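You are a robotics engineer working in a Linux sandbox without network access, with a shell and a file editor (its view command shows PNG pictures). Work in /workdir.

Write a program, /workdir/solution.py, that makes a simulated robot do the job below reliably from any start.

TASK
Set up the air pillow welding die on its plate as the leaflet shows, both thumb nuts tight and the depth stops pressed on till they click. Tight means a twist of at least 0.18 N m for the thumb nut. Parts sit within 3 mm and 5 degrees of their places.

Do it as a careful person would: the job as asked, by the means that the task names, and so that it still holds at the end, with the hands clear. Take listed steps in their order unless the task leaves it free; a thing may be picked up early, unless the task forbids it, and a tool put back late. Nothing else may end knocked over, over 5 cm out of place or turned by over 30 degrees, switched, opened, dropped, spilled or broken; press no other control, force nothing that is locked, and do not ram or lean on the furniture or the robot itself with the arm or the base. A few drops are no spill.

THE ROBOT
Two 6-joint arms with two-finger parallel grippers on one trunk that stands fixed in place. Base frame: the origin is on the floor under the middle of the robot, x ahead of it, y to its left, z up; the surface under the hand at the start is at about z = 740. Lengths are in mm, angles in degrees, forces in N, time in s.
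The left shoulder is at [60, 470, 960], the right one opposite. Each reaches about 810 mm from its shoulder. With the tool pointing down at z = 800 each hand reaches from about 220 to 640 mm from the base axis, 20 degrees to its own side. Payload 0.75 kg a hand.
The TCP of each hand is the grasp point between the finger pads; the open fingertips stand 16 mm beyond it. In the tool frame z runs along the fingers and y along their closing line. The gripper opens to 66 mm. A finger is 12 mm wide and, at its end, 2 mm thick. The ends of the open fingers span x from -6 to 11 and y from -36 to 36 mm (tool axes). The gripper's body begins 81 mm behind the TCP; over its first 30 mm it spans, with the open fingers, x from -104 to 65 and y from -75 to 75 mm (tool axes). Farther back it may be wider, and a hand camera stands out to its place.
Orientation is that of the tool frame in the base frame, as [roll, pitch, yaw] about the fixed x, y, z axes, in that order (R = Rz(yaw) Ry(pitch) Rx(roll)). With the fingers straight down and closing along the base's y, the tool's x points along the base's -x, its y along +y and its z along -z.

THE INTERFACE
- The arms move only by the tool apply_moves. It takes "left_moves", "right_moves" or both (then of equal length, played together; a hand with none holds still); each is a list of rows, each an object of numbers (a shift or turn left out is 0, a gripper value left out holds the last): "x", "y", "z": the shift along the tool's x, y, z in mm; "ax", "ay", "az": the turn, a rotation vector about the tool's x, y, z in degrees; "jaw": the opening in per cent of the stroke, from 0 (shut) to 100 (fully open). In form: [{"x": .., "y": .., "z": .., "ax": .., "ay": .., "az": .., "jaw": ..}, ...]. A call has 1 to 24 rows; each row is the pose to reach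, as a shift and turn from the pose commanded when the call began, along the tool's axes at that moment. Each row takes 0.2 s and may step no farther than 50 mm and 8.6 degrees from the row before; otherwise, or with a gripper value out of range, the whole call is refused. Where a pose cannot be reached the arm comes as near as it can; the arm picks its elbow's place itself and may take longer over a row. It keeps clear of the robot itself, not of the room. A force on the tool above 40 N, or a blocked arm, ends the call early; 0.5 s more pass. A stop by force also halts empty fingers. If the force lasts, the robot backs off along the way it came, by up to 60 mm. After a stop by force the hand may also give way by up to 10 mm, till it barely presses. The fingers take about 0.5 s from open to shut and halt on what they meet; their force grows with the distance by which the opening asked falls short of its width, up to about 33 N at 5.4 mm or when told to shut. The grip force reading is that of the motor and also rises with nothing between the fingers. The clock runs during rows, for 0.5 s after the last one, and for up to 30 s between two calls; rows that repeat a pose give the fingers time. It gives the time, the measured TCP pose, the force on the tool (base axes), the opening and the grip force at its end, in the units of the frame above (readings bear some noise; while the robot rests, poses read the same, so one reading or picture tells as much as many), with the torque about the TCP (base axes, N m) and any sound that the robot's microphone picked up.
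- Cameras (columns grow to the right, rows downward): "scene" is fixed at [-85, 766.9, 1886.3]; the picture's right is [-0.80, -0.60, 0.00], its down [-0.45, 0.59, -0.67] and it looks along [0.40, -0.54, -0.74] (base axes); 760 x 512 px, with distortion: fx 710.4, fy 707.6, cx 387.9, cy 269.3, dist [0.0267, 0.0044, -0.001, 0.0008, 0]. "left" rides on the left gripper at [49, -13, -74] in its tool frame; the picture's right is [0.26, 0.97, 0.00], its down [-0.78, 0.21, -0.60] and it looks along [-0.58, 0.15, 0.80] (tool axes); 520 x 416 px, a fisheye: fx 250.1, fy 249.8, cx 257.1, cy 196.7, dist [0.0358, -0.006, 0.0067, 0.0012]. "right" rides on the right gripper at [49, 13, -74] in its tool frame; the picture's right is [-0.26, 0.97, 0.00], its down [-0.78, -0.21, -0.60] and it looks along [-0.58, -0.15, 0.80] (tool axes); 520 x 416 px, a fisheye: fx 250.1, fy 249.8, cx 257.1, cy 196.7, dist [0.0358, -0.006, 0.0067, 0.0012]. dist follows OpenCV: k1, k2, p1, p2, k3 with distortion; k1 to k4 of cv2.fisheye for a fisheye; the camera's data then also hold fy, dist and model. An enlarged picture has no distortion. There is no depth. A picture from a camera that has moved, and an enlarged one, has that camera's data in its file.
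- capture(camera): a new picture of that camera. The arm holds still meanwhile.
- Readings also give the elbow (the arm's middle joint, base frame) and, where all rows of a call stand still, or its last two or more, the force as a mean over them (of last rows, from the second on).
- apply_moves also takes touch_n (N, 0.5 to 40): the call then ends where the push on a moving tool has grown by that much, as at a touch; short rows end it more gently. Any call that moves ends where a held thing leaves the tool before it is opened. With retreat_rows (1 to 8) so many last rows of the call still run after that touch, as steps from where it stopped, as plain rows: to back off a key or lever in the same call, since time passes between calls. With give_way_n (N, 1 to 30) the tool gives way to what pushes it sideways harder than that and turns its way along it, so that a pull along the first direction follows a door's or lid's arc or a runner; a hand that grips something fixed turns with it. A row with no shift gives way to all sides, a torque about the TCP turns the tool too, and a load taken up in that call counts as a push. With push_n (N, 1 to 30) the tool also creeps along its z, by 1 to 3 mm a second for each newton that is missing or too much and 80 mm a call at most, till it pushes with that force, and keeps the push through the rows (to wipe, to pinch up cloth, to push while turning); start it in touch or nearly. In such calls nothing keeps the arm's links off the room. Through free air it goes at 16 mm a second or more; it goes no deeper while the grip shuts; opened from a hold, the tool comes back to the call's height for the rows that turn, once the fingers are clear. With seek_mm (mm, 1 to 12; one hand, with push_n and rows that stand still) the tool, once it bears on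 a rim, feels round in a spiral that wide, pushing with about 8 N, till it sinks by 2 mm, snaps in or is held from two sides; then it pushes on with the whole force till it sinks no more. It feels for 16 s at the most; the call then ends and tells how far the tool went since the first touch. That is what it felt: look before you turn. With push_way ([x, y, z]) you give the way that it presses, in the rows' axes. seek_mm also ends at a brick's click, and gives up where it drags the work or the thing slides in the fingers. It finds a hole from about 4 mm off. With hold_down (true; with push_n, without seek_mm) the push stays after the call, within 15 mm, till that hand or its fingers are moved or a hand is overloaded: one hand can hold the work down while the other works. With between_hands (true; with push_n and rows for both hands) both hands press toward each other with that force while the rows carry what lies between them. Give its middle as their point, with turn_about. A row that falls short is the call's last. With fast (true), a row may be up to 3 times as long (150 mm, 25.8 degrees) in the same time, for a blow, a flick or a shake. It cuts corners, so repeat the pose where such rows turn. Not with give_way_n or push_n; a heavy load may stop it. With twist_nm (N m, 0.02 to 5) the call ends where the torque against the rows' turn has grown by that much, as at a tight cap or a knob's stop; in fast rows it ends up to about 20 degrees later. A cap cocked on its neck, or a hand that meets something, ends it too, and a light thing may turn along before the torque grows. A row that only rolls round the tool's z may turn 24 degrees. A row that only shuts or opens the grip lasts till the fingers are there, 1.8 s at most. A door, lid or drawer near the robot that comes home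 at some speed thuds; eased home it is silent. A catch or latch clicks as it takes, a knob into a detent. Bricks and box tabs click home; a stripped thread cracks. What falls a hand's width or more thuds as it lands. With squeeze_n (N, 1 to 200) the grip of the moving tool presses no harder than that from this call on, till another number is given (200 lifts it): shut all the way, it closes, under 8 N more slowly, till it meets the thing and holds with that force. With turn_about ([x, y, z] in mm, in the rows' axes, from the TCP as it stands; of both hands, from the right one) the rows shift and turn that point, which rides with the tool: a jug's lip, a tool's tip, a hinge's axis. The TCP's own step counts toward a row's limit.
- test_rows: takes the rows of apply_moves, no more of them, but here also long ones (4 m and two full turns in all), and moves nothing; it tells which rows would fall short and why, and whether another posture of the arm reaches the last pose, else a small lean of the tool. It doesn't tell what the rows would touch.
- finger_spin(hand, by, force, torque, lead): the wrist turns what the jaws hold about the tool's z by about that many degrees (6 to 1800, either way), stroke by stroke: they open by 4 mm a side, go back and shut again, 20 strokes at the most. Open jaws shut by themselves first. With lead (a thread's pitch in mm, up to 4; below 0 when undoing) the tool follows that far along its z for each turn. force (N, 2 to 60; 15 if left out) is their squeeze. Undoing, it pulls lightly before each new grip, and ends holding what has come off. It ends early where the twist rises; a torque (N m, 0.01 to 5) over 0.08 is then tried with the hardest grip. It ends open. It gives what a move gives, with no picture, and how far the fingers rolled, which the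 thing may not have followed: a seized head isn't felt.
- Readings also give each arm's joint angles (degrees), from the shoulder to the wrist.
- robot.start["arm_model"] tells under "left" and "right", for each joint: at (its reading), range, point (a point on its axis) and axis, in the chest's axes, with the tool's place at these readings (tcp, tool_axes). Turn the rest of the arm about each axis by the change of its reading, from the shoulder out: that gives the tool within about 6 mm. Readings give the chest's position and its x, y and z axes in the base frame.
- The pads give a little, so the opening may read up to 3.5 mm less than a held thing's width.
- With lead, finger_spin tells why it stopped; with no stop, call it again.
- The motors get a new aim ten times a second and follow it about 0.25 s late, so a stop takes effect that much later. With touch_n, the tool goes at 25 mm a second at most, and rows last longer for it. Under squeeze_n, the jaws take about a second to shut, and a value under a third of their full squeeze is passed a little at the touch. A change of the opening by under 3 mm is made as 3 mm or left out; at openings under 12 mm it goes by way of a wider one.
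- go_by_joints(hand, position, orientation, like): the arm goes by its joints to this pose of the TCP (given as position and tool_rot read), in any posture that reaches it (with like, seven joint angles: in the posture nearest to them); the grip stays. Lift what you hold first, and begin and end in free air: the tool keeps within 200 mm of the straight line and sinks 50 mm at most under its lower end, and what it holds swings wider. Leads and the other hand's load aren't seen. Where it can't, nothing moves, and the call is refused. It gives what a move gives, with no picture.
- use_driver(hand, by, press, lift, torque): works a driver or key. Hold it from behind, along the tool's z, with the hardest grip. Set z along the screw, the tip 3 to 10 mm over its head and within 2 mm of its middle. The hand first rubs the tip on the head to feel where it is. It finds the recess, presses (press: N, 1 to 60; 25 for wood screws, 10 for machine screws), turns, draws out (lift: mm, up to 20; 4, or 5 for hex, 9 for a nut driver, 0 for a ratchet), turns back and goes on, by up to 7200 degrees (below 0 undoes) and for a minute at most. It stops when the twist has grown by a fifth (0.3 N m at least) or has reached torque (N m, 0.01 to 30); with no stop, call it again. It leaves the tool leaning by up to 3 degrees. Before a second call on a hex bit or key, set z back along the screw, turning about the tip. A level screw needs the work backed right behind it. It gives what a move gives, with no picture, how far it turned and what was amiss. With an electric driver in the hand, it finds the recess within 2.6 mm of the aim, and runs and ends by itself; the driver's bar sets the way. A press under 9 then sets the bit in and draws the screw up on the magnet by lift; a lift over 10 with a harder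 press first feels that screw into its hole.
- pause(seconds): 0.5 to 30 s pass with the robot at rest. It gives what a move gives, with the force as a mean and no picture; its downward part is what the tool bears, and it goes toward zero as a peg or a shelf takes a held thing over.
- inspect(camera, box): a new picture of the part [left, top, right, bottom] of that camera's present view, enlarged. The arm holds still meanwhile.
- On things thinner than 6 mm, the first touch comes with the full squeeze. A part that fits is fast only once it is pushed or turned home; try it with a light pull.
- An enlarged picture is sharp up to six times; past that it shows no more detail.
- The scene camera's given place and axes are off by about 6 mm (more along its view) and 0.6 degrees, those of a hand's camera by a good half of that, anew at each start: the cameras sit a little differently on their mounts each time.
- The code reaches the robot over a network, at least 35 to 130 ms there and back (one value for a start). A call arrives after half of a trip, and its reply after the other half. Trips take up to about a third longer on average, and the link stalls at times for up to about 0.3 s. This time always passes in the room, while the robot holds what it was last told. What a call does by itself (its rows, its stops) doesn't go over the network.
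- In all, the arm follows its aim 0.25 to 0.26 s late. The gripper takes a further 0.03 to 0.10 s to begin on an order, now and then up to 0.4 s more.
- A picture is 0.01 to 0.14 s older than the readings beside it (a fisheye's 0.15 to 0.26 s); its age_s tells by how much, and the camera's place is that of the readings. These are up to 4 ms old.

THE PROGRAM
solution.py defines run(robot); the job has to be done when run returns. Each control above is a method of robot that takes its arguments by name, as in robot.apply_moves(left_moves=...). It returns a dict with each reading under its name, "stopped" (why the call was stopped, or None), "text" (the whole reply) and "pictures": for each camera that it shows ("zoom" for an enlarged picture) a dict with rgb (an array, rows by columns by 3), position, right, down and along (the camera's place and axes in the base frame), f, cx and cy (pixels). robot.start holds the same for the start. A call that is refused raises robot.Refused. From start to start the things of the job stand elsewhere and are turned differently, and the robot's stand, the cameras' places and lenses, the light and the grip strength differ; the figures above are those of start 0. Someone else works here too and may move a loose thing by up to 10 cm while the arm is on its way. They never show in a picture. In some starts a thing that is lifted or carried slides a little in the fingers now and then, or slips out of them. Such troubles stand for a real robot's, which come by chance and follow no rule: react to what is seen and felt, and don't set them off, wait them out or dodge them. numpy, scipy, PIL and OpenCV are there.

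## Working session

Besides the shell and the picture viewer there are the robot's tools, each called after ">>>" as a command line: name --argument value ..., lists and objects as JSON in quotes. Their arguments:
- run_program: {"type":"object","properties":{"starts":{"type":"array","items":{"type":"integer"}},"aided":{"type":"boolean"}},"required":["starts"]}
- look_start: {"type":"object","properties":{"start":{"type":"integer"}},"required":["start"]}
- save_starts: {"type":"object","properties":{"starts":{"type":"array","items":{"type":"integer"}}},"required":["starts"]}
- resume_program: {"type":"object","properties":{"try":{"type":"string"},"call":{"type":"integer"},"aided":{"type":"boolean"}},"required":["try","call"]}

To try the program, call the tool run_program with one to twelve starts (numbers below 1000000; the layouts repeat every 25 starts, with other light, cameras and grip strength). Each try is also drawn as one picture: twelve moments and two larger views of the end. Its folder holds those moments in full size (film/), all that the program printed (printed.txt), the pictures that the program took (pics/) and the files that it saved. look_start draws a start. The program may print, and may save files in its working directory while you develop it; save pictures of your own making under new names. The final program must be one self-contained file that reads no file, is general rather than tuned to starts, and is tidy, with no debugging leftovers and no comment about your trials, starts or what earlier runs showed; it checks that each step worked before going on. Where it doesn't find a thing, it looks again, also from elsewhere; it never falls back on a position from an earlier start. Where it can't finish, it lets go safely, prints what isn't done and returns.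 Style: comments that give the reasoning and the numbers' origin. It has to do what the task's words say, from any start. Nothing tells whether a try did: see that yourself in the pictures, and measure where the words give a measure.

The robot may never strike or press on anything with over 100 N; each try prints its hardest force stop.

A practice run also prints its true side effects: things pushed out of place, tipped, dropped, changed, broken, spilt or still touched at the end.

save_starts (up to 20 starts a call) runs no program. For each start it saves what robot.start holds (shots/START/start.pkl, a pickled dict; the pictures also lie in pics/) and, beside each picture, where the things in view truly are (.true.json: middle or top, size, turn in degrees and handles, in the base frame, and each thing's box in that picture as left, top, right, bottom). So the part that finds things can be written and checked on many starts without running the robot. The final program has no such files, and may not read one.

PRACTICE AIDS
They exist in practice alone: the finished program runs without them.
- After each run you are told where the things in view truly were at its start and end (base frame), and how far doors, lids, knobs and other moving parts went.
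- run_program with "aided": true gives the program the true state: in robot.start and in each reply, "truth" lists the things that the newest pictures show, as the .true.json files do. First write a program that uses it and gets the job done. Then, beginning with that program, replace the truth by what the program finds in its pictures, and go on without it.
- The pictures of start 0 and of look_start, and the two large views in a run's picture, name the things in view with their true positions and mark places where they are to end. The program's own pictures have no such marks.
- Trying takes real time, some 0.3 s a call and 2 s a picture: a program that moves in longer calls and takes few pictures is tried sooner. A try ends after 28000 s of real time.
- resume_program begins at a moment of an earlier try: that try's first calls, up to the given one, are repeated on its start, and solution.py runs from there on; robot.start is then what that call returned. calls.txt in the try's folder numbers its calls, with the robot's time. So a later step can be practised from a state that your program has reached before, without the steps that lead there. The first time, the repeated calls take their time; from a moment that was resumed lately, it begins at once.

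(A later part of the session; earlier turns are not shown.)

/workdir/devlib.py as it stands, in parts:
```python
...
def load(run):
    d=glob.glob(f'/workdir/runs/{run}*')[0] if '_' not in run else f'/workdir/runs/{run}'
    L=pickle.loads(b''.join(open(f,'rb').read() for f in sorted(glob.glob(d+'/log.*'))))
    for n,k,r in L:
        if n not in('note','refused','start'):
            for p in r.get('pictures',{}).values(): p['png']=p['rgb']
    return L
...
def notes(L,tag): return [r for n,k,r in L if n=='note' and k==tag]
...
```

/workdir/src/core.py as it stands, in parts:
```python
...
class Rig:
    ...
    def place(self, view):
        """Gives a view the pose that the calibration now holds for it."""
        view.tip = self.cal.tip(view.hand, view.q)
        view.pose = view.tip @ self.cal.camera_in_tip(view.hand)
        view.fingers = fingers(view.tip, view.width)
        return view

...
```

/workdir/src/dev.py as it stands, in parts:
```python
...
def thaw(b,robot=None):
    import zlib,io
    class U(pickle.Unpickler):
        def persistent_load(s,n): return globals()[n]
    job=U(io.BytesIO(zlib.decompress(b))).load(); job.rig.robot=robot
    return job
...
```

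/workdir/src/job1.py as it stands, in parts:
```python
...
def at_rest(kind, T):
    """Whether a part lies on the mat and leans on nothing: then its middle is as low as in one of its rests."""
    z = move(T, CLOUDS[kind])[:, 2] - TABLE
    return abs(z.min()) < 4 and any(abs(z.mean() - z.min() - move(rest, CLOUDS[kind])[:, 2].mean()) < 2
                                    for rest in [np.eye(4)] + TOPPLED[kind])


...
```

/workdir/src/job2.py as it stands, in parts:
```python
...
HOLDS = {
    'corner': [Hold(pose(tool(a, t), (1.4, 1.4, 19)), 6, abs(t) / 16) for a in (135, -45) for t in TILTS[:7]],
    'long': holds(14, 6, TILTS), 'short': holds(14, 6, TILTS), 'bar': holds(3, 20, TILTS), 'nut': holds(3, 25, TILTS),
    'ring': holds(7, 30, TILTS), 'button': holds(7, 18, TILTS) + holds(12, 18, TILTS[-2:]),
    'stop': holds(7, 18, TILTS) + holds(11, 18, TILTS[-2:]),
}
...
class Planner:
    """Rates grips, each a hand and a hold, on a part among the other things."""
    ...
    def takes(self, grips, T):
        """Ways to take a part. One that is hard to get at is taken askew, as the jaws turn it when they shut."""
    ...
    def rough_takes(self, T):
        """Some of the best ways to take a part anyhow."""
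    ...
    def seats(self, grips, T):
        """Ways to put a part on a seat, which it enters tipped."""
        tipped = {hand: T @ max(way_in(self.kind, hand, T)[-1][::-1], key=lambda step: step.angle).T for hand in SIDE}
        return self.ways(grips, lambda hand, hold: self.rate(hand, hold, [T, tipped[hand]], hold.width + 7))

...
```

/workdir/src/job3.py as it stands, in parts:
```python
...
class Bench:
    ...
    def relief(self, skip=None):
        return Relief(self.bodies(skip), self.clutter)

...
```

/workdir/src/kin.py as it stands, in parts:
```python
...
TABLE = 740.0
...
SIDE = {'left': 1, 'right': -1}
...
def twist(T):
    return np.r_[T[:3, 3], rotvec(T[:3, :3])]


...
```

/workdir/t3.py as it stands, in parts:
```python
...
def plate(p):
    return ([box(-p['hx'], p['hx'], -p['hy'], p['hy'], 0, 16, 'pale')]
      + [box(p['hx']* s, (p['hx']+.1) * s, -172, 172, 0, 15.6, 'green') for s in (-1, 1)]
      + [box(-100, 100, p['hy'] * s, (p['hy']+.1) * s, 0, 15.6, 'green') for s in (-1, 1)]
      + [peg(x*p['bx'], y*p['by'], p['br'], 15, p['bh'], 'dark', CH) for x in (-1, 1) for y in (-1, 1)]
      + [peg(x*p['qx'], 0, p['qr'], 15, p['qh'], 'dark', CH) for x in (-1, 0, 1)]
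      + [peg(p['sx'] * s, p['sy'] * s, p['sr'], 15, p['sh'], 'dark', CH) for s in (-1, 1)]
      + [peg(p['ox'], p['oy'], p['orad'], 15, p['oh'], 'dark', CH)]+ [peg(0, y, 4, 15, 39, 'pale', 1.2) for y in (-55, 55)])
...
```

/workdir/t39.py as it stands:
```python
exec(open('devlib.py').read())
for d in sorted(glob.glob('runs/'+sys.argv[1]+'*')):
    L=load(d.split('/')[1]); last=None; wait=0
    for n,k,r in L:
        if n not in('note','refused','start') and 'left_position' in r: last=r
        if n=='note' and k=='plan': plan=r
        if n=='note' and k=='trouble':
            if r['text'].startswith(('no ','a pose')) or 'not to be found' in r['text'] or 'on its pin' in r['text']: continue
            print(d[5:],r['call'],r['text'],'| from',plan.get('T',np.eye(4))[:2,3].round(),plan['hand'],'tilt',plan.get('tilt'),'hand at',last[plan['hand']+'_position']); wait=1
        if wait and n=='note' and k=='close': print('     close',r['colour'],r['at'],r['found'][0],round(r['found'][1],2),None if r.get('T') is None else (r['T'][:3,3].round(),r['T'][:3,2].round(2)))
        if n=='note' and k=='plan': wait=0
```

```bash
cd /workdir; ls runs/039_start30 runs/039_start30/film; python t39.py 039; python - <<'EOF'
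exec(open('devlib.py').read())
L=load('039_start30'); ck=[k for k in notes(L,'ck')]
job=thaw(ck[-1]['state']); print([k['name'] for k in ck])
for p in job.loose: print(p.kind,twist(p.T),at_rest(p.kind,p.T))
part=[p for p in job.loose if p.kind=='bar'][0]
rel=job.relief(part); pl=Planner(job.cal,rel,'bar'); grips=[(h,hold) for h in SIDE for hold in HOLDS['bar']]
tk=pl.takes(grips,part.T); place=[p for p in job.places if not p.done][0]; pt=pl.seats(grips,job.cal.plate()@place.T)
print(len(tk),len(pt),len(pl.rough_takes(part.T)))
im=np.clip((rel.top[2]-TABLE)*5,0,255).astype(np.uint8)[::-1,::-1]; im=cv2.merge([im,im,np.maximum(im,(~job.free[::-1,::-1])*90).astype(np.uint8)]); cv2.imwrite('pics/a.png',cv2.resize(im,None,fx=1.5,fy=1.5,interpolation=0))
EOF
```

```text
runs/039_start30:
calls.txt
film
film.png
log.00
log.01
log.02
log.03
pics
printed.txt
solution.py

runs/039_start30/film:
00_0s.png
01_45s.png
02_101s.png
03_156s.png
04_239s.png
05_369s.png
06_565s.png
07_699s.png
08_867s.png
09_1067s.png
10_1314s.png
11_1592s.png
039_start26 575 a short has slipped out of the fingers | from [ 613. -223.] right tilt 8 hand at [546.0, -167.9, 834.4]
     close brass [ 574.53 -170.9   740.  ] short 0.85 (array([ 576., -187.,  749.]), array([-0.17,  0.97, -0.19]))
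039_start30 615 a ring is not where it was | from [569. 431.] left tilt 0 hand at [570.2, 434.5, 818.1]
     close brass [537. 473. 740.] ring 0.94 (array([535., 470., 740.]), array([-0.,  0.,  1.]))
039_start33 519 a long does not go in | from [488. 286.] left tilt -8 hand at [427.8, -5.2, 825.0]
039_start33 685 a long does not sit in its place | from [553. 226.] left tilt 8 hand at [412.5, 4.4, 839.5]
     close brass [450.  33. 758.] long 0.76 (array([463.,  33., 758.]), array([-1.  ,  0.02,  0.06]))
039_start33 769 a long has slipped out of the fingers | from [463.  33.] left tilt -11 hand at [460.4, 200.5, 844.5]
     close brass [489. 142. 740.] long 0.88 (array([471., 142., 749.]), array([ 0.98,  0.01, -0.19]))
039_start34 835 a nut is not where it was | from [630. 324.] left tilt -8 hand at [626.6, 334.3, 812.5]
     close red [539. 296. 740.] nut 1.0 (array([537., 296., 741.]), array([0., 0., 1.]))
039_start34 952 a nut does not sit in its place | from [537. 296.] left tilt -8 hand at [367.5, 58.1, 859.7]
     close red [347.  60. 758.] nut 0.92 (array([353.,  58., 779.]), array([-0.95,  0.31,  0.01]))
039_start37 362 a corner has slipped out of the fingers | from [ 591. -437.] right tilt 0 hand at [580.4, -438.3, 832.4]
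     close brass [ 589. -435.  740.] corner 0.8 (array([ 588., -434.,  739.]), array([0., 0., 1.]))
039_start37 545 a long has slipped out of the fingers | from [567. 293.] left tilt 0 hand at [568.1, 294.6, 833.2]
     close brass [572. 294. 740.] long 0.91 (array([570., 294., 740.]), array([-0., -0.,  1.]))
039_start37 711 a long does not go in | from [570. 294.] left tilt 0 hand at [271.4, -3.0, 820.0]
039_start37 862 a long does not go in | from [323. 222.] left tilt 8 hand at [268.6, -1.6, 821.3]
039_start37 988 a short has slipped out of the fingers | from [ 690. -219.] right tilt 38 hand at [589.4, -92.1, 810.8]
     close brass [ 636.92 -146.7   740.  ] short 0.77 (array([ 624., -133.,  749.]), array([ 0.68, -0.71, -0.19]))
039_start37 1539 a nut is not where it was | from [ 695. -275.] right tilt 24 hand at [686.3, -271.5, 816.5]
     close red [ 626. -271.  740.] nut 0.71 (array([ 624., -269.,  739.]), array([-0.,  0.,  1.]))
039_start38 617 a short has slipped out of the fingers | from [ 543. -231.] right tilt 0 hand at [546.0, -217.9, 829.0]
     close brass [ 546.49 -227.86  740.  ] short 0.88 (array([ 545., -227.,  739.]), array([0., 0., 1.]))
039_start38 734 a ring has slipped out of the fingers | from [634. 423.] left tilt -8 hand at [625.8, 431.9, 814.7]
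     close brass [717.51 489.87 740.  ] ring 0.94 (array([709., 487., 741.]), array([0., 0., 1.]))
039_start39 596 a ring is not where it was | from [627. 439.] left tilt 0 hand at [623.1, 442.9, 819.7]
     close brass [602. 393. 740.] ring 0.91 (array([598., 393., 739.]), array([-0., -0.,  1.]))
039_start42 325 a corner is not where it was | from [365. 253.] left tilt 0 hand at [364.9, 254.8, 829.8]
     close brass [390.63 308.84 740.  ] corner 0.82 (array([390., 308., 740.]), array([ 0., -0.,  1.]))
039_start42 608 a short has slipped out of the fingers | from [519.  -0.] left tilt -32 hand at [522.0, 14.0, 825.2]
     close brass [493.88  -3.   740.  ] short 0.98 (array([509.,  -4., 750.]), array([-0.98,  0.03, -0.19]))
039_start42 1013 a bar has slipped out of the fingers | from [ 488. -330.] right tilt 8 hand at [495.7, -320.6, 817.6]
     close blue [ 487.09 -326.24  740.  ] bar 0.86 (array([ 486., -325.,  739.]), array([-0., -0.,  1.]))
039_start44 297 the fingers have missed a corner | from [489. 362.] left tilt 0 hand at [494.7, 363.9, 773.9]
     close brass [578.5 338.5 740. ] corner 0.81 (array([576., 337., 740.]), array([0., 0., 1.]))
039_start44 824 a bar has slipped out of the fingers | from [ 505. -260.] right tilt 8 hand at [510.0, -255.0, 817.8]
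     close blue [ 505.07 -265.17  740.  ] bar 0.98 (array([ 504., -264.,  740.]), array([-0.  , -0.05,  1.  ]))
['survey', 'p0', 'p1', 'p2', 'p3', 'p4', 'p5', 'p6', 'p7', 'r615', 'p8', 'p9', 'p10', 'p11', 'p12', 'r874', 'r935', 'r995', 'r1055', 'r1115', 'r1175', 'r1235', 'r1295', 'r1355']
bar [ 466.42 -291.15  736.22   -0.02    0.08  179.79] True
nut [739.96 322.92 739.77   0.03   0.05  61.01] True
nut [ 714.48 -316.98  740.34    0.02    0.06  172.15] True
stop [648.03 405.43 740.79   0.02   0.02 175.34] True
stop [ 664.23 -328.03  739.04    0.02    0.   -179.06] True
0 23 0
```

View /workdir/pics/a.png

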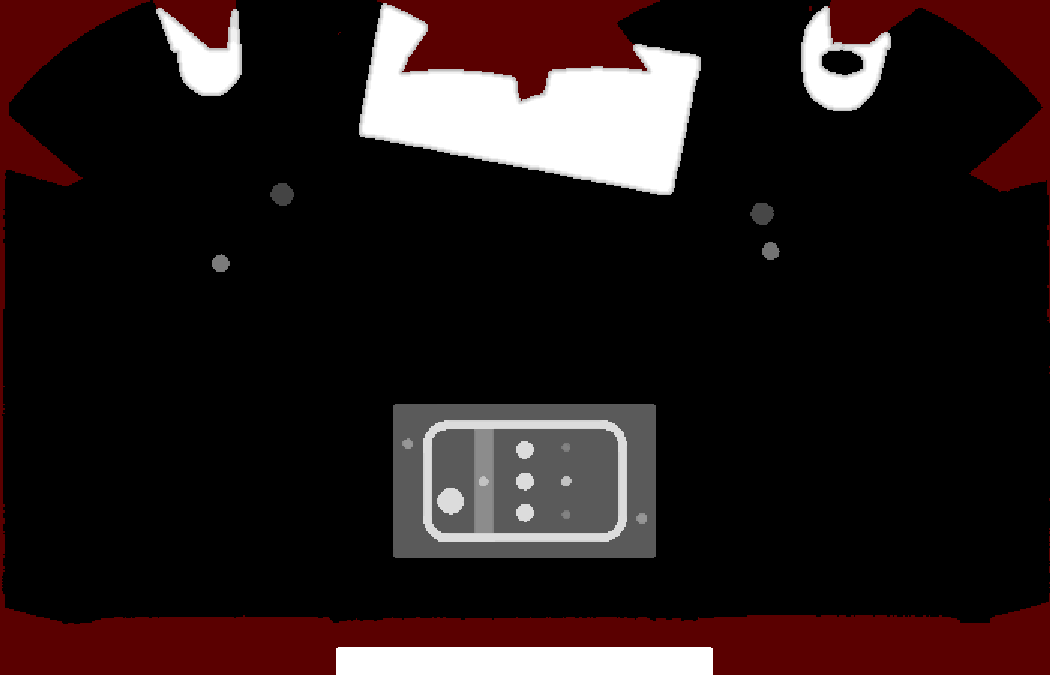

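```bash
cd /workdir; ls; wc -l src/*.py solution.py; ls runs | tail -30
```

```text
_r.py
an1.py
cal.pkl
devlib.py
ed.py
exp.py
expA.py
fr.npy
ln.py
mk.sh
mont.py
pics
res.py
runs
shots
solution.py
src
src_bak_ctx3
src_bak_ctx4
src_bak_ctx5
src_bak_ctx6
src_bak_ctx7
start0
t1.py
t10.py
t11.py
t12.py
t13.py
t14.py
t15.py
t16.py
t17.py
t18.py
t19.py
t2.py
t20.py
t21.py
t22.py
t23.py
t24.py
t25.py
t26.py
t27.py
t28.py
t29.py
t3.py
t30.py
t31.py
t32.py
t33.py
t34.py
t35.py
t36.py
t37.py
t38.py
t39.py
t4.py
t40.py
t41.py
t5.py
t6.py
t7.py
t8.py
t9.py
   287 src/core.py
    42 src/dev.py
   150 src/job1.py
   267 src/job2.py
   240 src/job3.py
   277 src/job4.py
   239 src/job5.py
   125 src/kin.py
   287 src/vis.py
  1915 solution.py
  3829 total
032_start7
033_start1
033_start12
033_start13
033_start5
033_start8
033_start9
034_start1
034_start8
034_start9
035_start1
035_start8
035_start9
036_start8
037_start1
037_start8
038_start1
038_start9
039_start26
039_start30
039_start33
039_start34
039_start37
039_start38
039_start39
039_start40
039_start41
039_start42
039_start43
039_start44
```

```bash
cd /workdir; cat src/kin.py src/vis.py
```

```text
import pickle  # dev
import time
from contextlib import suppress
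from itertools import chain, count, product

import cv2
import numpy as np
from scipy.linalg import block_diag
from scipy.spatial import ConvexHull
from scipy.spatial.transform import Rotation as Rot
from scipy.special import expit

# ---------------------------------------------------------------- poses and the arms' geometry
# Lengths are in mm and angles in degrees; a pose is a 4 x 4 matrix. The links are those of the robot's arm model.
TABLE = 740.0
CHANCE = np.random.default_rng(0)
SIDE = {'left': 1, 'right': -1}
SHOULDER = {hand: np.array([60.0, 470 * side, 960]) for hand, side in SIDE.items()}
UPPER, FORE, HAND = np.array([59.55, 300.0]), 300.0, 199.7


def rotm(v):
    return cv2.Rodrigues(np.radians(np.asarray(v, float)))[0]


def rotvec(R):
    return np.degrees(Rot.from_matrix(R).as_rotvec())


def rx(a):
    return rotm([a, 0, 0])


def ry(a):
    return rotm([0, a, 0])


def rz(a):
    return rotm([0, 0, a])


def pose(R=np.eye(3), p=(0, 0, 0)):
    T = np.eye(4)
    T[:3, :3], T[:3, 3] = R, p
    return T


def inv(T):
    return pose(T[:3, :3].T, -T[:3, :3].T @ T[:3, 3])


def move(T, P):
    return P @ T[:3, :3].T + T[:3, 3]


def lifted(T, height):
    return pose(p=(0, 0, height)) @ T


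def twist(T):
    return np.r_[T[:3, 3], rotvec(T[:3, :3])]


def untwist(x):
    return pose(rotm(x[3:]), x[:3])


def unit(v):
    return v / np.linalg.norm(v, axis=-1, keepdims=True)


def wrap(a):
    return (a + 180) % 360 - 180


def tool(azimuth, tilt):
    """Fingers down, with their tips leaning by `tilt` towards `azimuth`; they close across that direction."""
    return rz(azimuth) @ ry(180 - tilt)


TIP = pose(p=(3.6, 0, 16))  # the middle of the fingertips in the tool frame


def fk(hand, q):
    """The tool's pose at the joint angles q: waist, shoulder, elbow, forearm roll, wrist pitch, wrist roll."""
    s = SIDE[hand]
    R = rz(-s * q[0]) @ ry(q[1])
    p = SHOULDER[hand] + R @ [UPPER[0], 0, UPPER[1]]
    R = R @ ry(q[2] - 90)
    p = p + R[:, 0] * FORE
    R = R @ rx(-s * q[3]) @ ry(q[4]) @ rx(-s * q[5]) @ ry(90)
    return pose(R, p + R[:, 2] * HAND)


def ik(hand, T):
    """The joint angles, elbow up, for one tool pose or a stack of them; NaN where out of reach."""
    s, upper, kink = SIDE[hand], np.hypot(*UPPER), np.arctan2(*UPPER)
    w = T[..., :3, 3] - T[..., :3, 2] * HAND - SHOULDER[hand]
    far = np.linalg.norm(w, axis=-1)
    d = np.where(far < upper + FORE, far, np.nan)
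    waist, rise = np.arctan2(w[..., 1], w[..., 0]), np.arcsin(w[..., 2] / far)
    shoulder = np.pi / 2 - kink - rise - np.arccos((d * d + upper ** 2 - FORE ** 2) / (2 * upper * d))
    elbow = kink + np.arccos((d * d - upper ** 2 - FORE ** 2) / (2 * upper * FORE))
    # The forearm's axes, and the tool's axes in them, give the wrist's three angles.
    dip = shoulder + elbow - np.pi / 2
    along = np.stack([np.cos(waist) * np.cos(dip), np.sin(waist) * np.cos(dip), -np.sin(dip)], -1)
    across = np.stack([-np.sin(waist), np.cos(waist), 0 * waist], -1)
    M = np.stack([along, across, np.cross(along, across)], -2) @ T[..., :3, :3]
    wrist = (-s * np.arctan2(M[..., 1, 2], -M[..., 2, 2]), np.arccos(np.clip(M[..., 0, 2], -1, 1)),
             -s * np.arctan2(M[..., 0, 1], -M[..., 0, 0]))
    return np.degrees(np.stack([-s * waist, shoulder, elbow, *wrist], -1))


def read_pose(reading, hand):
    turn = Rot.from_euler('xyz', reading[hand + '_tool_rot'], degrees=True)
    return pose(turn.as_matrix(), reading[hand + '_position'])


def read_q(reading, hand):
    """The third of the seven angles in a reading belongs to a joint that these arms don't have."""
    return np.delete(reading[hand + '_joint angles'], 2)


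def reach(hand, T):
    return np.linalg.norm(T[:3, 3] - T[:3, 2] * HAND - SHOULDER[hand])


# ---------------------------------------------------------------- shapes
class Piece:
    """A convex lump of one colour: its planes (for rays) and edges (for outlines)."""
    def __init__(self, points, colour):
        self.points, self.colour = np.array(points, float), colour
        hull = ConvexHull(self.points)
        self.planes, face = np.unique(np.round(hull.equations, 4) + 0.0, axis=0, return_inverse=True)
        face = face.ravel()
        edges = [(s[k - 1], s[k - 2], face[i], face[j])
                 for i, s in enumerate(hull.simplices) for k, j in enumerate(hull.neighbors[i])
                 if j > i and face[i] != face[j]]
        self.edges = np.array(edges)
        self.middle = (self.points.min(0) + self.points.max(0)) / 2
        self.radius = np.linalg.norm(self.points - self.middle, axis=1).max()


def box(x0, x1, y0, y1, z0, z1, colour, bevel=0.0):
    lo, hi = np.minimum([x0, y0, z0], [x1, y1, z1]), np.maximum([x0, y0, z0], [x1, y1, z1])
    signs = np.array([[i, j, k] for i in (-1, 1) for j in (-1, 1) for k in (-1, 1)])
    return Piece([(lo + hi) / 2 + s * ((hi - lo) / 2 - bevel * (1 - e)) for s in signs for e in np.eye(3)], colour)


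def peg(x, y, r, z0, z1, colour, top=0.0, foot=0.0):
    a = np.radians(np.arange(0, 360, 10))
    rings = [(r - foot, z0), (r, z0 + foot), (r, z1 - top), (r - top, z1)]
    return Piece([(x + q * np.cos(t), y + q * np.sin(t), z) for q, z in rings for t in a], colour)


def hole(x, r, z):
    """The mouth of a hole, as a thin disc that is darker than the face around it."""
    return peg(x, 0, r, z - 0.1, z + 0.02, 'hole')


def arc_wall(x, y, r0, r1, z0, z1, n=9):
    a = np.radians(np.linspace(0, 90, n + 1))
    return [Piece([(x + r * np.cos(t), y + r * np.sin(t), z) for r in (r0, r1) for t in a[i:i + 2] for z in (z0, z1)],
                  'brass') for i in range(n)]


def rule(half):
    return [box(-half, half, -7.85, 7.85, 0, 8, 'brass', 1.1), box(-half, half, -2.85, 2.85, 6, 34, 'brass', 0.7)]


def finger(side):
    """One finger in the tip frame at zero opening: a wedge whose face toes in by 6 degrees, and its round root."""
    wedge = [(5, 0, 0), (-5, 0, 0), (5, 1.5, 0), (-5, 1.5, 0),
             (19.9, 5, -50), (-23, 5, -50), (14.6, 24.3, -50), (-23, 24.3, -50)]
    root = [(x, y, z) for x in (-23, 14) for y, z in ((5, -50), (24, -50), (31, -56), (34, -66), (30, -88), (9, -88))]
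    return [Piece([(x, side * y, z) for x, y, z in part], 'dark') for part in (wedge, root)]


FINGERS = {side: finger(side) for side in (-1, 1)}
# The rest of the hand in the tip frame: the fingers' rail, the camera in use, and the block opposite to it.
HAND_BODY = [box(-24, 18, -75, 75, -118, -90, 'dark'), box(32, 60, -26, 26, -110, -86, 'dark'),
             box(-124, -20, -27, 27, -152, -106, 'dark'), box(-30, 30, -40, 40, -230, -116, 'dark')]
SHAPES = {
    'corner': [box(-17, 17, -17, 17, 0, 8, 'brass', 1.1)] + arc_wall(-17, -17, 23, 29, 6, 34),
    'long': rule(102.8),
    'short': rule(47.8),
    'ring': [peg(0, 0, 15, 0, 26, 'brass', 0.7, 1.2), hole(0, 11, 26), hole(0, 11, 0.08)],
    'button': [peg(0, 0, 9, 0, 26, 'brass', 0.7, 1.2), hole(0, 4.3, 26), hole(0, 4.3, 0.08)],
    'bar': [box(-71, 71, -10, 10, 0, 10, 'blue', 0.3), hole(0, 4.9, 10), hole(45, 3.7, 10), hole(-45, 3.7, 10)],
    'nut': [peg(0, 0, 12.5, 2.8, 14, 'red', 0.1, 0.1), peg(0, 0, 9.3, 0, 4, 'red', 0.1, 0.1), hole(0, 4.35, 14), hole(0, 4.35, 0.08)],
    'stop': [peg(0, 0, 9, 0, 24, 'pale', 0.8, 0.8), hole(0, 4.3, 0.08)],
    # The plate's outer sides mirror the mat, so they count as green.
    'plate': [box(-99, 99, -171, 171, 0, 10, 'pale')]
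             + [box(83.5 * s, 99.8 * s, -171.8, 171.8, 9, 18, 'pale') for s in (-1, 1)]
             + [box(-90, 90, 138.5 * s, 171.8 * s, 9, 18, 'pale') for s in (-1, 1)]
             + [box(99.8 * s, 100 * s, -172, 172, 0, 17.8, 'green') for s in (-1, 1)]
             + [box(-100, 100, 171.8 * s, 172 * s, 0, 17.8, 'green') for s in (-1, 1)]
             + [box(-66.5, 66.5, -103.5, 103.5, 9, 18, 'pale'), box(-48.5, 48.5, -121.5, 121.5, 9, 18, 'pale')]
             + [peg(x, y, 3, 17, 26, 'dark', 1.4) for x in (-45, 45) for y in (-55, 55)]
             + [peg(x, 0, 4, 17, 30, 'dark', 1.3) for x in (-42, 0, 42)]
             + [peg(50 * s, 156 * s, 4, 17, 30, 'dark', 1.3) for s in (-1, 1)]
             + [peg(-26, 99, 10.6, 17, 28, 'dark', 1.3)]
             + [peg(0, y, 4, 17, 39, 'pale', 1.2) for y in (-55, 55)],
}
COLOUR = {kind: pieces[0].colour for kind, pieces in SHAPES.items()}
LIKE_AFTER = {'corner': 360, 'long': 180, 'short': 180, 'bar': 180}  # a turn by so much; the other parts are round


def cloud(pieces, step):
    """Points all over the pieces' surface."""
    points = []
    for p in pieces:
        axes = [np.linspace(a, b, int((b - a) / step) + 2) for a, b in zip(p.points.min(0), p.points.max(0))]
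        grid = np.stack(np.meshgrid(*axes), -1).reshape(-1, 3)
        depth = (grid @ p.planes[:, :3].T + p.planes[:, 3]).max(1)
        points += [grid[(depth < 0.01) & (depth > -step)], p.points]
        if len(p.edges) < 40:
            points += [np.linspace(a, b, int(np.linalg.norm(b - a) / step) + 2) for a, b in p.points[p.edges[:, :2]]]
    return np.vstack(points)


CLOUDS = {kind: cloud(pieces, 1.7) for kind, pieces in SHAPES.items()}
FINGER_CLOUD = {s: cloud(FINGERS[s][:1], 3.5) for s in (-1, 1)}
ROOT_CLOUD = {s: cloud(FINGERS[s][1:], 10) for s in (-1, 1)}
BODY_CLOUD = cloud(HAND_BODY, 14)


# ---------------------------------------------------------------- pictures
class View:
    """A picture with its lens; `pose` is where the camera is believed to be."""
    def __init__(self, picture, camera_pose=None, mat=None):
        self.rgb = picture['rgb'].astype(np.float32)
        self.f = np.array([picture['f'], picture.get('fy', picture['f'])])
        self.c = np.array([picture['cx'], picture['cy']])
        self.model, self.dist = picture.get('model'), picture.get('dist')
        axes = np.stack([picture[k] for k in ('right', 'down', 'along')], 1)
        self.given = pose(Rot.from_matrix(axes).as_matrix(), picture['position'])
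        self.pose = self.given if camera_pose is None else camera_pose
        self.zoom, self.fingers = self.f[0] / 250, []
        self.gain = np.float32([0.6, 1, 0.85] / (table_colour(self.rgb) if mat is None else mat))

    def project(self, P):
        P = (P - self.pose[:3, 3]) @ self.pose[:3, :3]
        r = np.maximum(np.hypot(P[..., 0], P[..., 1]), 1e-9)
        t = np.minimum(np.arctan2(r, P[..., 2]), 1.4)
        if self.model == 'fisheye':
            t = t * np.polyval([*self.dist[::-1], 1], t * t)
        else:
            t = np.tan(t)
        return self.c + self.f * P[..., :2] * (t / r)[..., None]

    def at(self, uv):
        uv = uv.astype(np.float32)
        return cv2.remap(self.rgb, uv[..., 0], uv[..., 1], cv2.INTER_LINEAR)

    def inside(self, uv, margin=3):
        h, w = self.rgb.shape[:2]
        ok = (uv > margin).all(-1) & (uv[..., 0] < w - 1 - margin) & (uv[..., 1] < h - 1 - margin)
        if self.model == 'fisheye':
            ok &= np.linalg.norm(uv - self.c, axis=-1) < 258
        return ok


def first_hits(eye, rays, bodies):
    """Distance and colour of what each ray from `eye` meets first among bodies (pieces, pose)."""
    depth, colour = np.full(len(rays), np.inf), np.full(len(rays), 'green', dtype=object)
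    for pieces, T in bodies:
        o, d = move(inv(T), eye), rays @ T[:3, :3]
        for p in pieces:
            to = p.middle - o
            near = np.flatnonzero(to @ to - np.maximum(d @ to, 0) ** 2 < p.radius ** 2 + 1)
            if not len(near):
                continue
            slope = d[near] @ p.planes[:, :3].T
            slope[slope == 0] = 1e-12
            t = -(p.planes[:, :3] @ o + p.planes[:, 3]) / slope
            enter, leave = np.where(slope < 0, t, -np.inf).max(1), np.where(slope > 0, t, np.inf).min(1)
            hit = (enter < leave) & (enter > 0) & (enter < depth[near])
            depth[near[hit]], colour[near[hit]] = enter[hit], p.colour
    return depth, colour


def outline(view, bodies, others=(), spacing=4.0):
    """Visible points where the bodies' colour should end: places, outward normals, colours in and out."""
    eye = view.pose[:3, 3]
    P, N, inner = [], [], []
    for pieces, T in bodies:
        o = move(inv(T), eye)
        for p in pieces:
            front = p.planes[:, :3] @ o + p.planes[:, 3] > 0
            e = p.edges[front[p.edges[:, 2]] != front[p.edges[:, 3]]]
            if not len(e):
                continue
            a, along = p.points[e[:, 0]], p.points[e[:, 1]] - p.points[e[:, 0]]
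            angle = np.linalg.norm(unit(a + along - o) - unit(a - o), axis=1)
            ends = np.r_[0, np.cumsum(angle)]
            at = np.arange(0.5, ends[-1] * view.f[0] / spacing) * spacing / view.f[0]
            i = np.minimum(np.searchsorted(ends, at) - 1, len(e) - 1)
            q = a[i] + along[i] * ((at - ends[i]) / angle[i])[:, None]
            n = unit(np.cross(along[i], q - o))
            n *= np.sign(((q - p.points.mean(0)) * n).sum(1))[:, None]
            P.append(move(T, q)), N.append(n @ T[:3, :3].T)
            inner += [p.colour] * len(q)
    if not P:
        return [np.zeros(0)] * 4
    P, N, inner = np.vstack(P), np.vstack(N), np.array(inner, dtype=object)
    keep = view.inside(view.project(P))
    P, N, inner = P[keep], N[keep], inner[keep]
    far = np.linalg.norm(P - eye, axis=1)
    px = (far / view.f[0])[:, None]
    everything = list(bodies) + list(others)
    d_out, outer = first_hits(eye, unit(P + 1.5 * px * N - eye), everything)
    d_in, seen = first_hits(eye, unit(P - 0.7 * px * N - eye), everything)
    keep = (seen == inner) & (outer != inner) & (d_out > far - 1.5) & (np.isfinite(d_in))
    return P[keep], N[keep], inner[keep], outer[keep]


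def table_colour(rgb):
    """Mean colour of the green mat, which serves as the reference for white balance and brightness."""
    c = rgb[::4, ::4].reshape(-1, 3).astype(float)
    mat = c[(c[:, 0] < 0.78 * c[:, 1]) & (c[:, 2] < 1.02 * c[:, 1]) & (c[:, 2] > 0.65 * c[:, 1]) & (c[:, 1] > 50)]
    return np.median(mat, axis=0) if len(mat) > 50 else None


def likeness(c):
    """How much each white-balanced colour (the mat reads 0.6, 1, 0.85) looks like each material, 0 to 1."""
    r, g, b = c[..., 0] + 0.02, c[..., 1] + 0.02, c[..., 2] + 0.02
    v, rg, bg = np.maximum(np.maximum(r, g), b), np.log(r / g), np.log(b / g)
    step = lambda x, at, width: expit((x - at) / width)
    lit = step(v, 0.3, 0.05)
    red = step(rg, 0.6, 0.08) * step(bg, -0.6, 0.1)
    blue = step(bg, 0.26, 0.04) * step(-rg, 0.16, 0.04)
    brass = step(-bg, 0.4, 0.06) * step(rg, -0.4, 0.06) * (1 - red) * step(v, 0.12, 0.02)
    rest = (1 - red) * (1 - blue) * (1 - brass)
    green = rest * step(-rg, 0.27, 0.05)
    return {'red': red, 'blue': blue, 'brass': brass, 'green': green * step(v, 0.2, 0.04),
            'pale': (rest - green) * step(v, 0.45, 0.08), 'dark': (rest - green * lit) * step(-v, -0.55, 0.08)}


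def find_edges(view, P, N, inner, outer, span):
    """Searches `span` px along each outline normal for the step from the inner to the outer colour."""
    uv = view.project(P)
    t = unit(view.project(P + 0.1 * np.cross(N, unit(P - view.pose[:3, 3]))) - uv)
    n = np.stack([t[:, 1], -t[:, 0]], 1)
    n *= np.sign((n * (view.project(P + 0.1 * N) - uv)).sum(1))[:, None]
    s = np.arange(-span - 3, span + 3.1, 0.5)
    line = uv[:, None] + n[:, None] * s[:, None]
    c = sum(view.at(line + k * t[:, None]) for k in (-1, 0, 1)) / 3 * view.gain
    like = likeness(c)
    like['hole'] = np.clip(1.6 - 2 * c.sum(2) / (c.sum(2).max(1, keepdims=True) + 0.01), 0, 1)
    # Seen at a grazing angle over the plate, brass mirrors it and is only a little yellower than the plate is.
    blueness = np.log((c[..., 2] + 0.05) / (c[..., 0] + 0.05))
    tinted = expit((blueness.max(1, keepdims=True) - blueness - 0.13) / 0.025) * (outer == 'pale')[:, None]
    like['brass'] = np.maximum(like['brass'], tinted)
    is_in, is_out = np.zeros(c.shape[:2]), np.zeros(c.shape[:2])
    for name, m in like.items():
        is_in[inner == name], is_out[outer == name] = m[inner == name], m[outer == name]
    slope = np.linalg.norm(c[:, 2:] - c[:, :-2], axis=2)[:, 4:-4]
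    fits = np.clip(is_in[:, 1:-9] - is_in[:, 9:-1], 0, 1) * (0.3 + 0.7 * is_out[:, 9:-1]) * view.inside(line[:, 5:-5])
    s = s[5:-5]
    score = fits * np.sqrt(slope) * np.exp(-0.5 * (s / span) ** 2)
    i = 1 + np.argmax(score[:, 1:-1], axis=1)
    k = np.arange(len(P))
    # The centre of the colour slope around the best step gives the edge to a fraction of a pixel.
    j = np.clip(i[:, None] + np.arange(-3, 4), 0, len(s) - 1)
    w = slope[k[:, None], j] ** 3 + 1e-12
    at = (w * s[j]).sum(1) / w.sum(1)
    # Light spills over into the darker side, by about 0.3 px at a black and white edge.
    inside, outside = c[k, i].sum(1), c[k, i + 10].sum(1)
    at -= 0.4 * (inside - outside) / (inside + outside + 0.1)
    return uv + n * at[:, None], n, fits[k, i] > 0.2


class Fit:
    """Pose of a rigid thing, with its covariance (own axes; mm, degrees) and the share of its outline found."""
    def __init__(self, T, cov, share, count):
        self.T, self.cov, self.share, self.count = T, cov, share, count


def fit_pose(views, group, T0, sigma, others=(), spans=(12, 6, 3, 2), start=None):
    """Fits a group of (pieces, offset) to the pictures, beginning at T0, which is trusted to `sigma`."""
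    T, swell = T0 if start is None else start, 0.0
    # A seventh unknown lets all edges lie a little wide or narrow, as gloss makes them: 0.2 mm is likely.
    prior = block_diag(np.diag(1 / np.square(sigma)) if np.ndim(sigma) == 1 else np.linalg.inv(sigma), 1 / 0.2 ** 2)
    for span in spans:
        seen, total = [], 0
        for view in views:
            P, N, inner, outer = outline(view, [(p, T @ o) for p, o in group], view.fingers + list(others))
            total += len(P)
            if len(P):
                uv, n, ok = find_edges(view, P, N, inner, outer, span * view.zoom ** 0.7)
                seen.append((view, move(inv(T), P[ok]), uv[ok], n[ok]))
        if sum(len(s[1]) for s in seen) < 6:
            return Fit(T, np.linalg.inv(prior)[:6, :6], 0.0, 0)
        for scale in (span / 2, span / 3, span / 4, span / 5):
            J, res, w = [], [], []
            for view, Q, uv, n in seen:
                at = view.project(move(T, Q))
                g = np.stack([((view.project(move(T, Q + 0.05 * e)) - at) * n).sum(1) / 0.05 for e in np.eye(3)], 1)
                J.append(np.c_[g, np.radians(np.cross(Q, g)), np.linalg.norm(g, axis=1)])
                res.append(((at - uv) * n).sum(1) + swell * J[-1][:, 6])
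                w.append(1 / (view.zoom * (1 + (res[-1] / (scale * view.zoom ** 0.7)) ** 2)) ** 2)
            J, res, w = np.vstack(J), np.concatenate(res), np.concatenate(w)
            # Neighbouring points share their errors, so each counts as good to 1 px of the whole picture only.
            H = J.T @ (w[:, None] * J) + prior
            change = -np.linalg.solve(H, J.T @ (w * res) + prior @ np.r_[twist(inv(T0) @ T), swell])
            T, swell = T @ untwist(change[:6]), swell + change[6]
    good = sum(int((np.abs(r) < 1.2 * view.zoom ** 0.4).sum())
               for (view, *_), r in zip(seen, np.split(res, np.cumsum([len(s[1]) for s in seen]))))
    fit = Fit(T, np.linalg.inv(H)[:6, :6], good / total, good)
    fit.seen, fit.res, fit.w, fit.swell = seen, res, w, swell  # dev
    return fit
```

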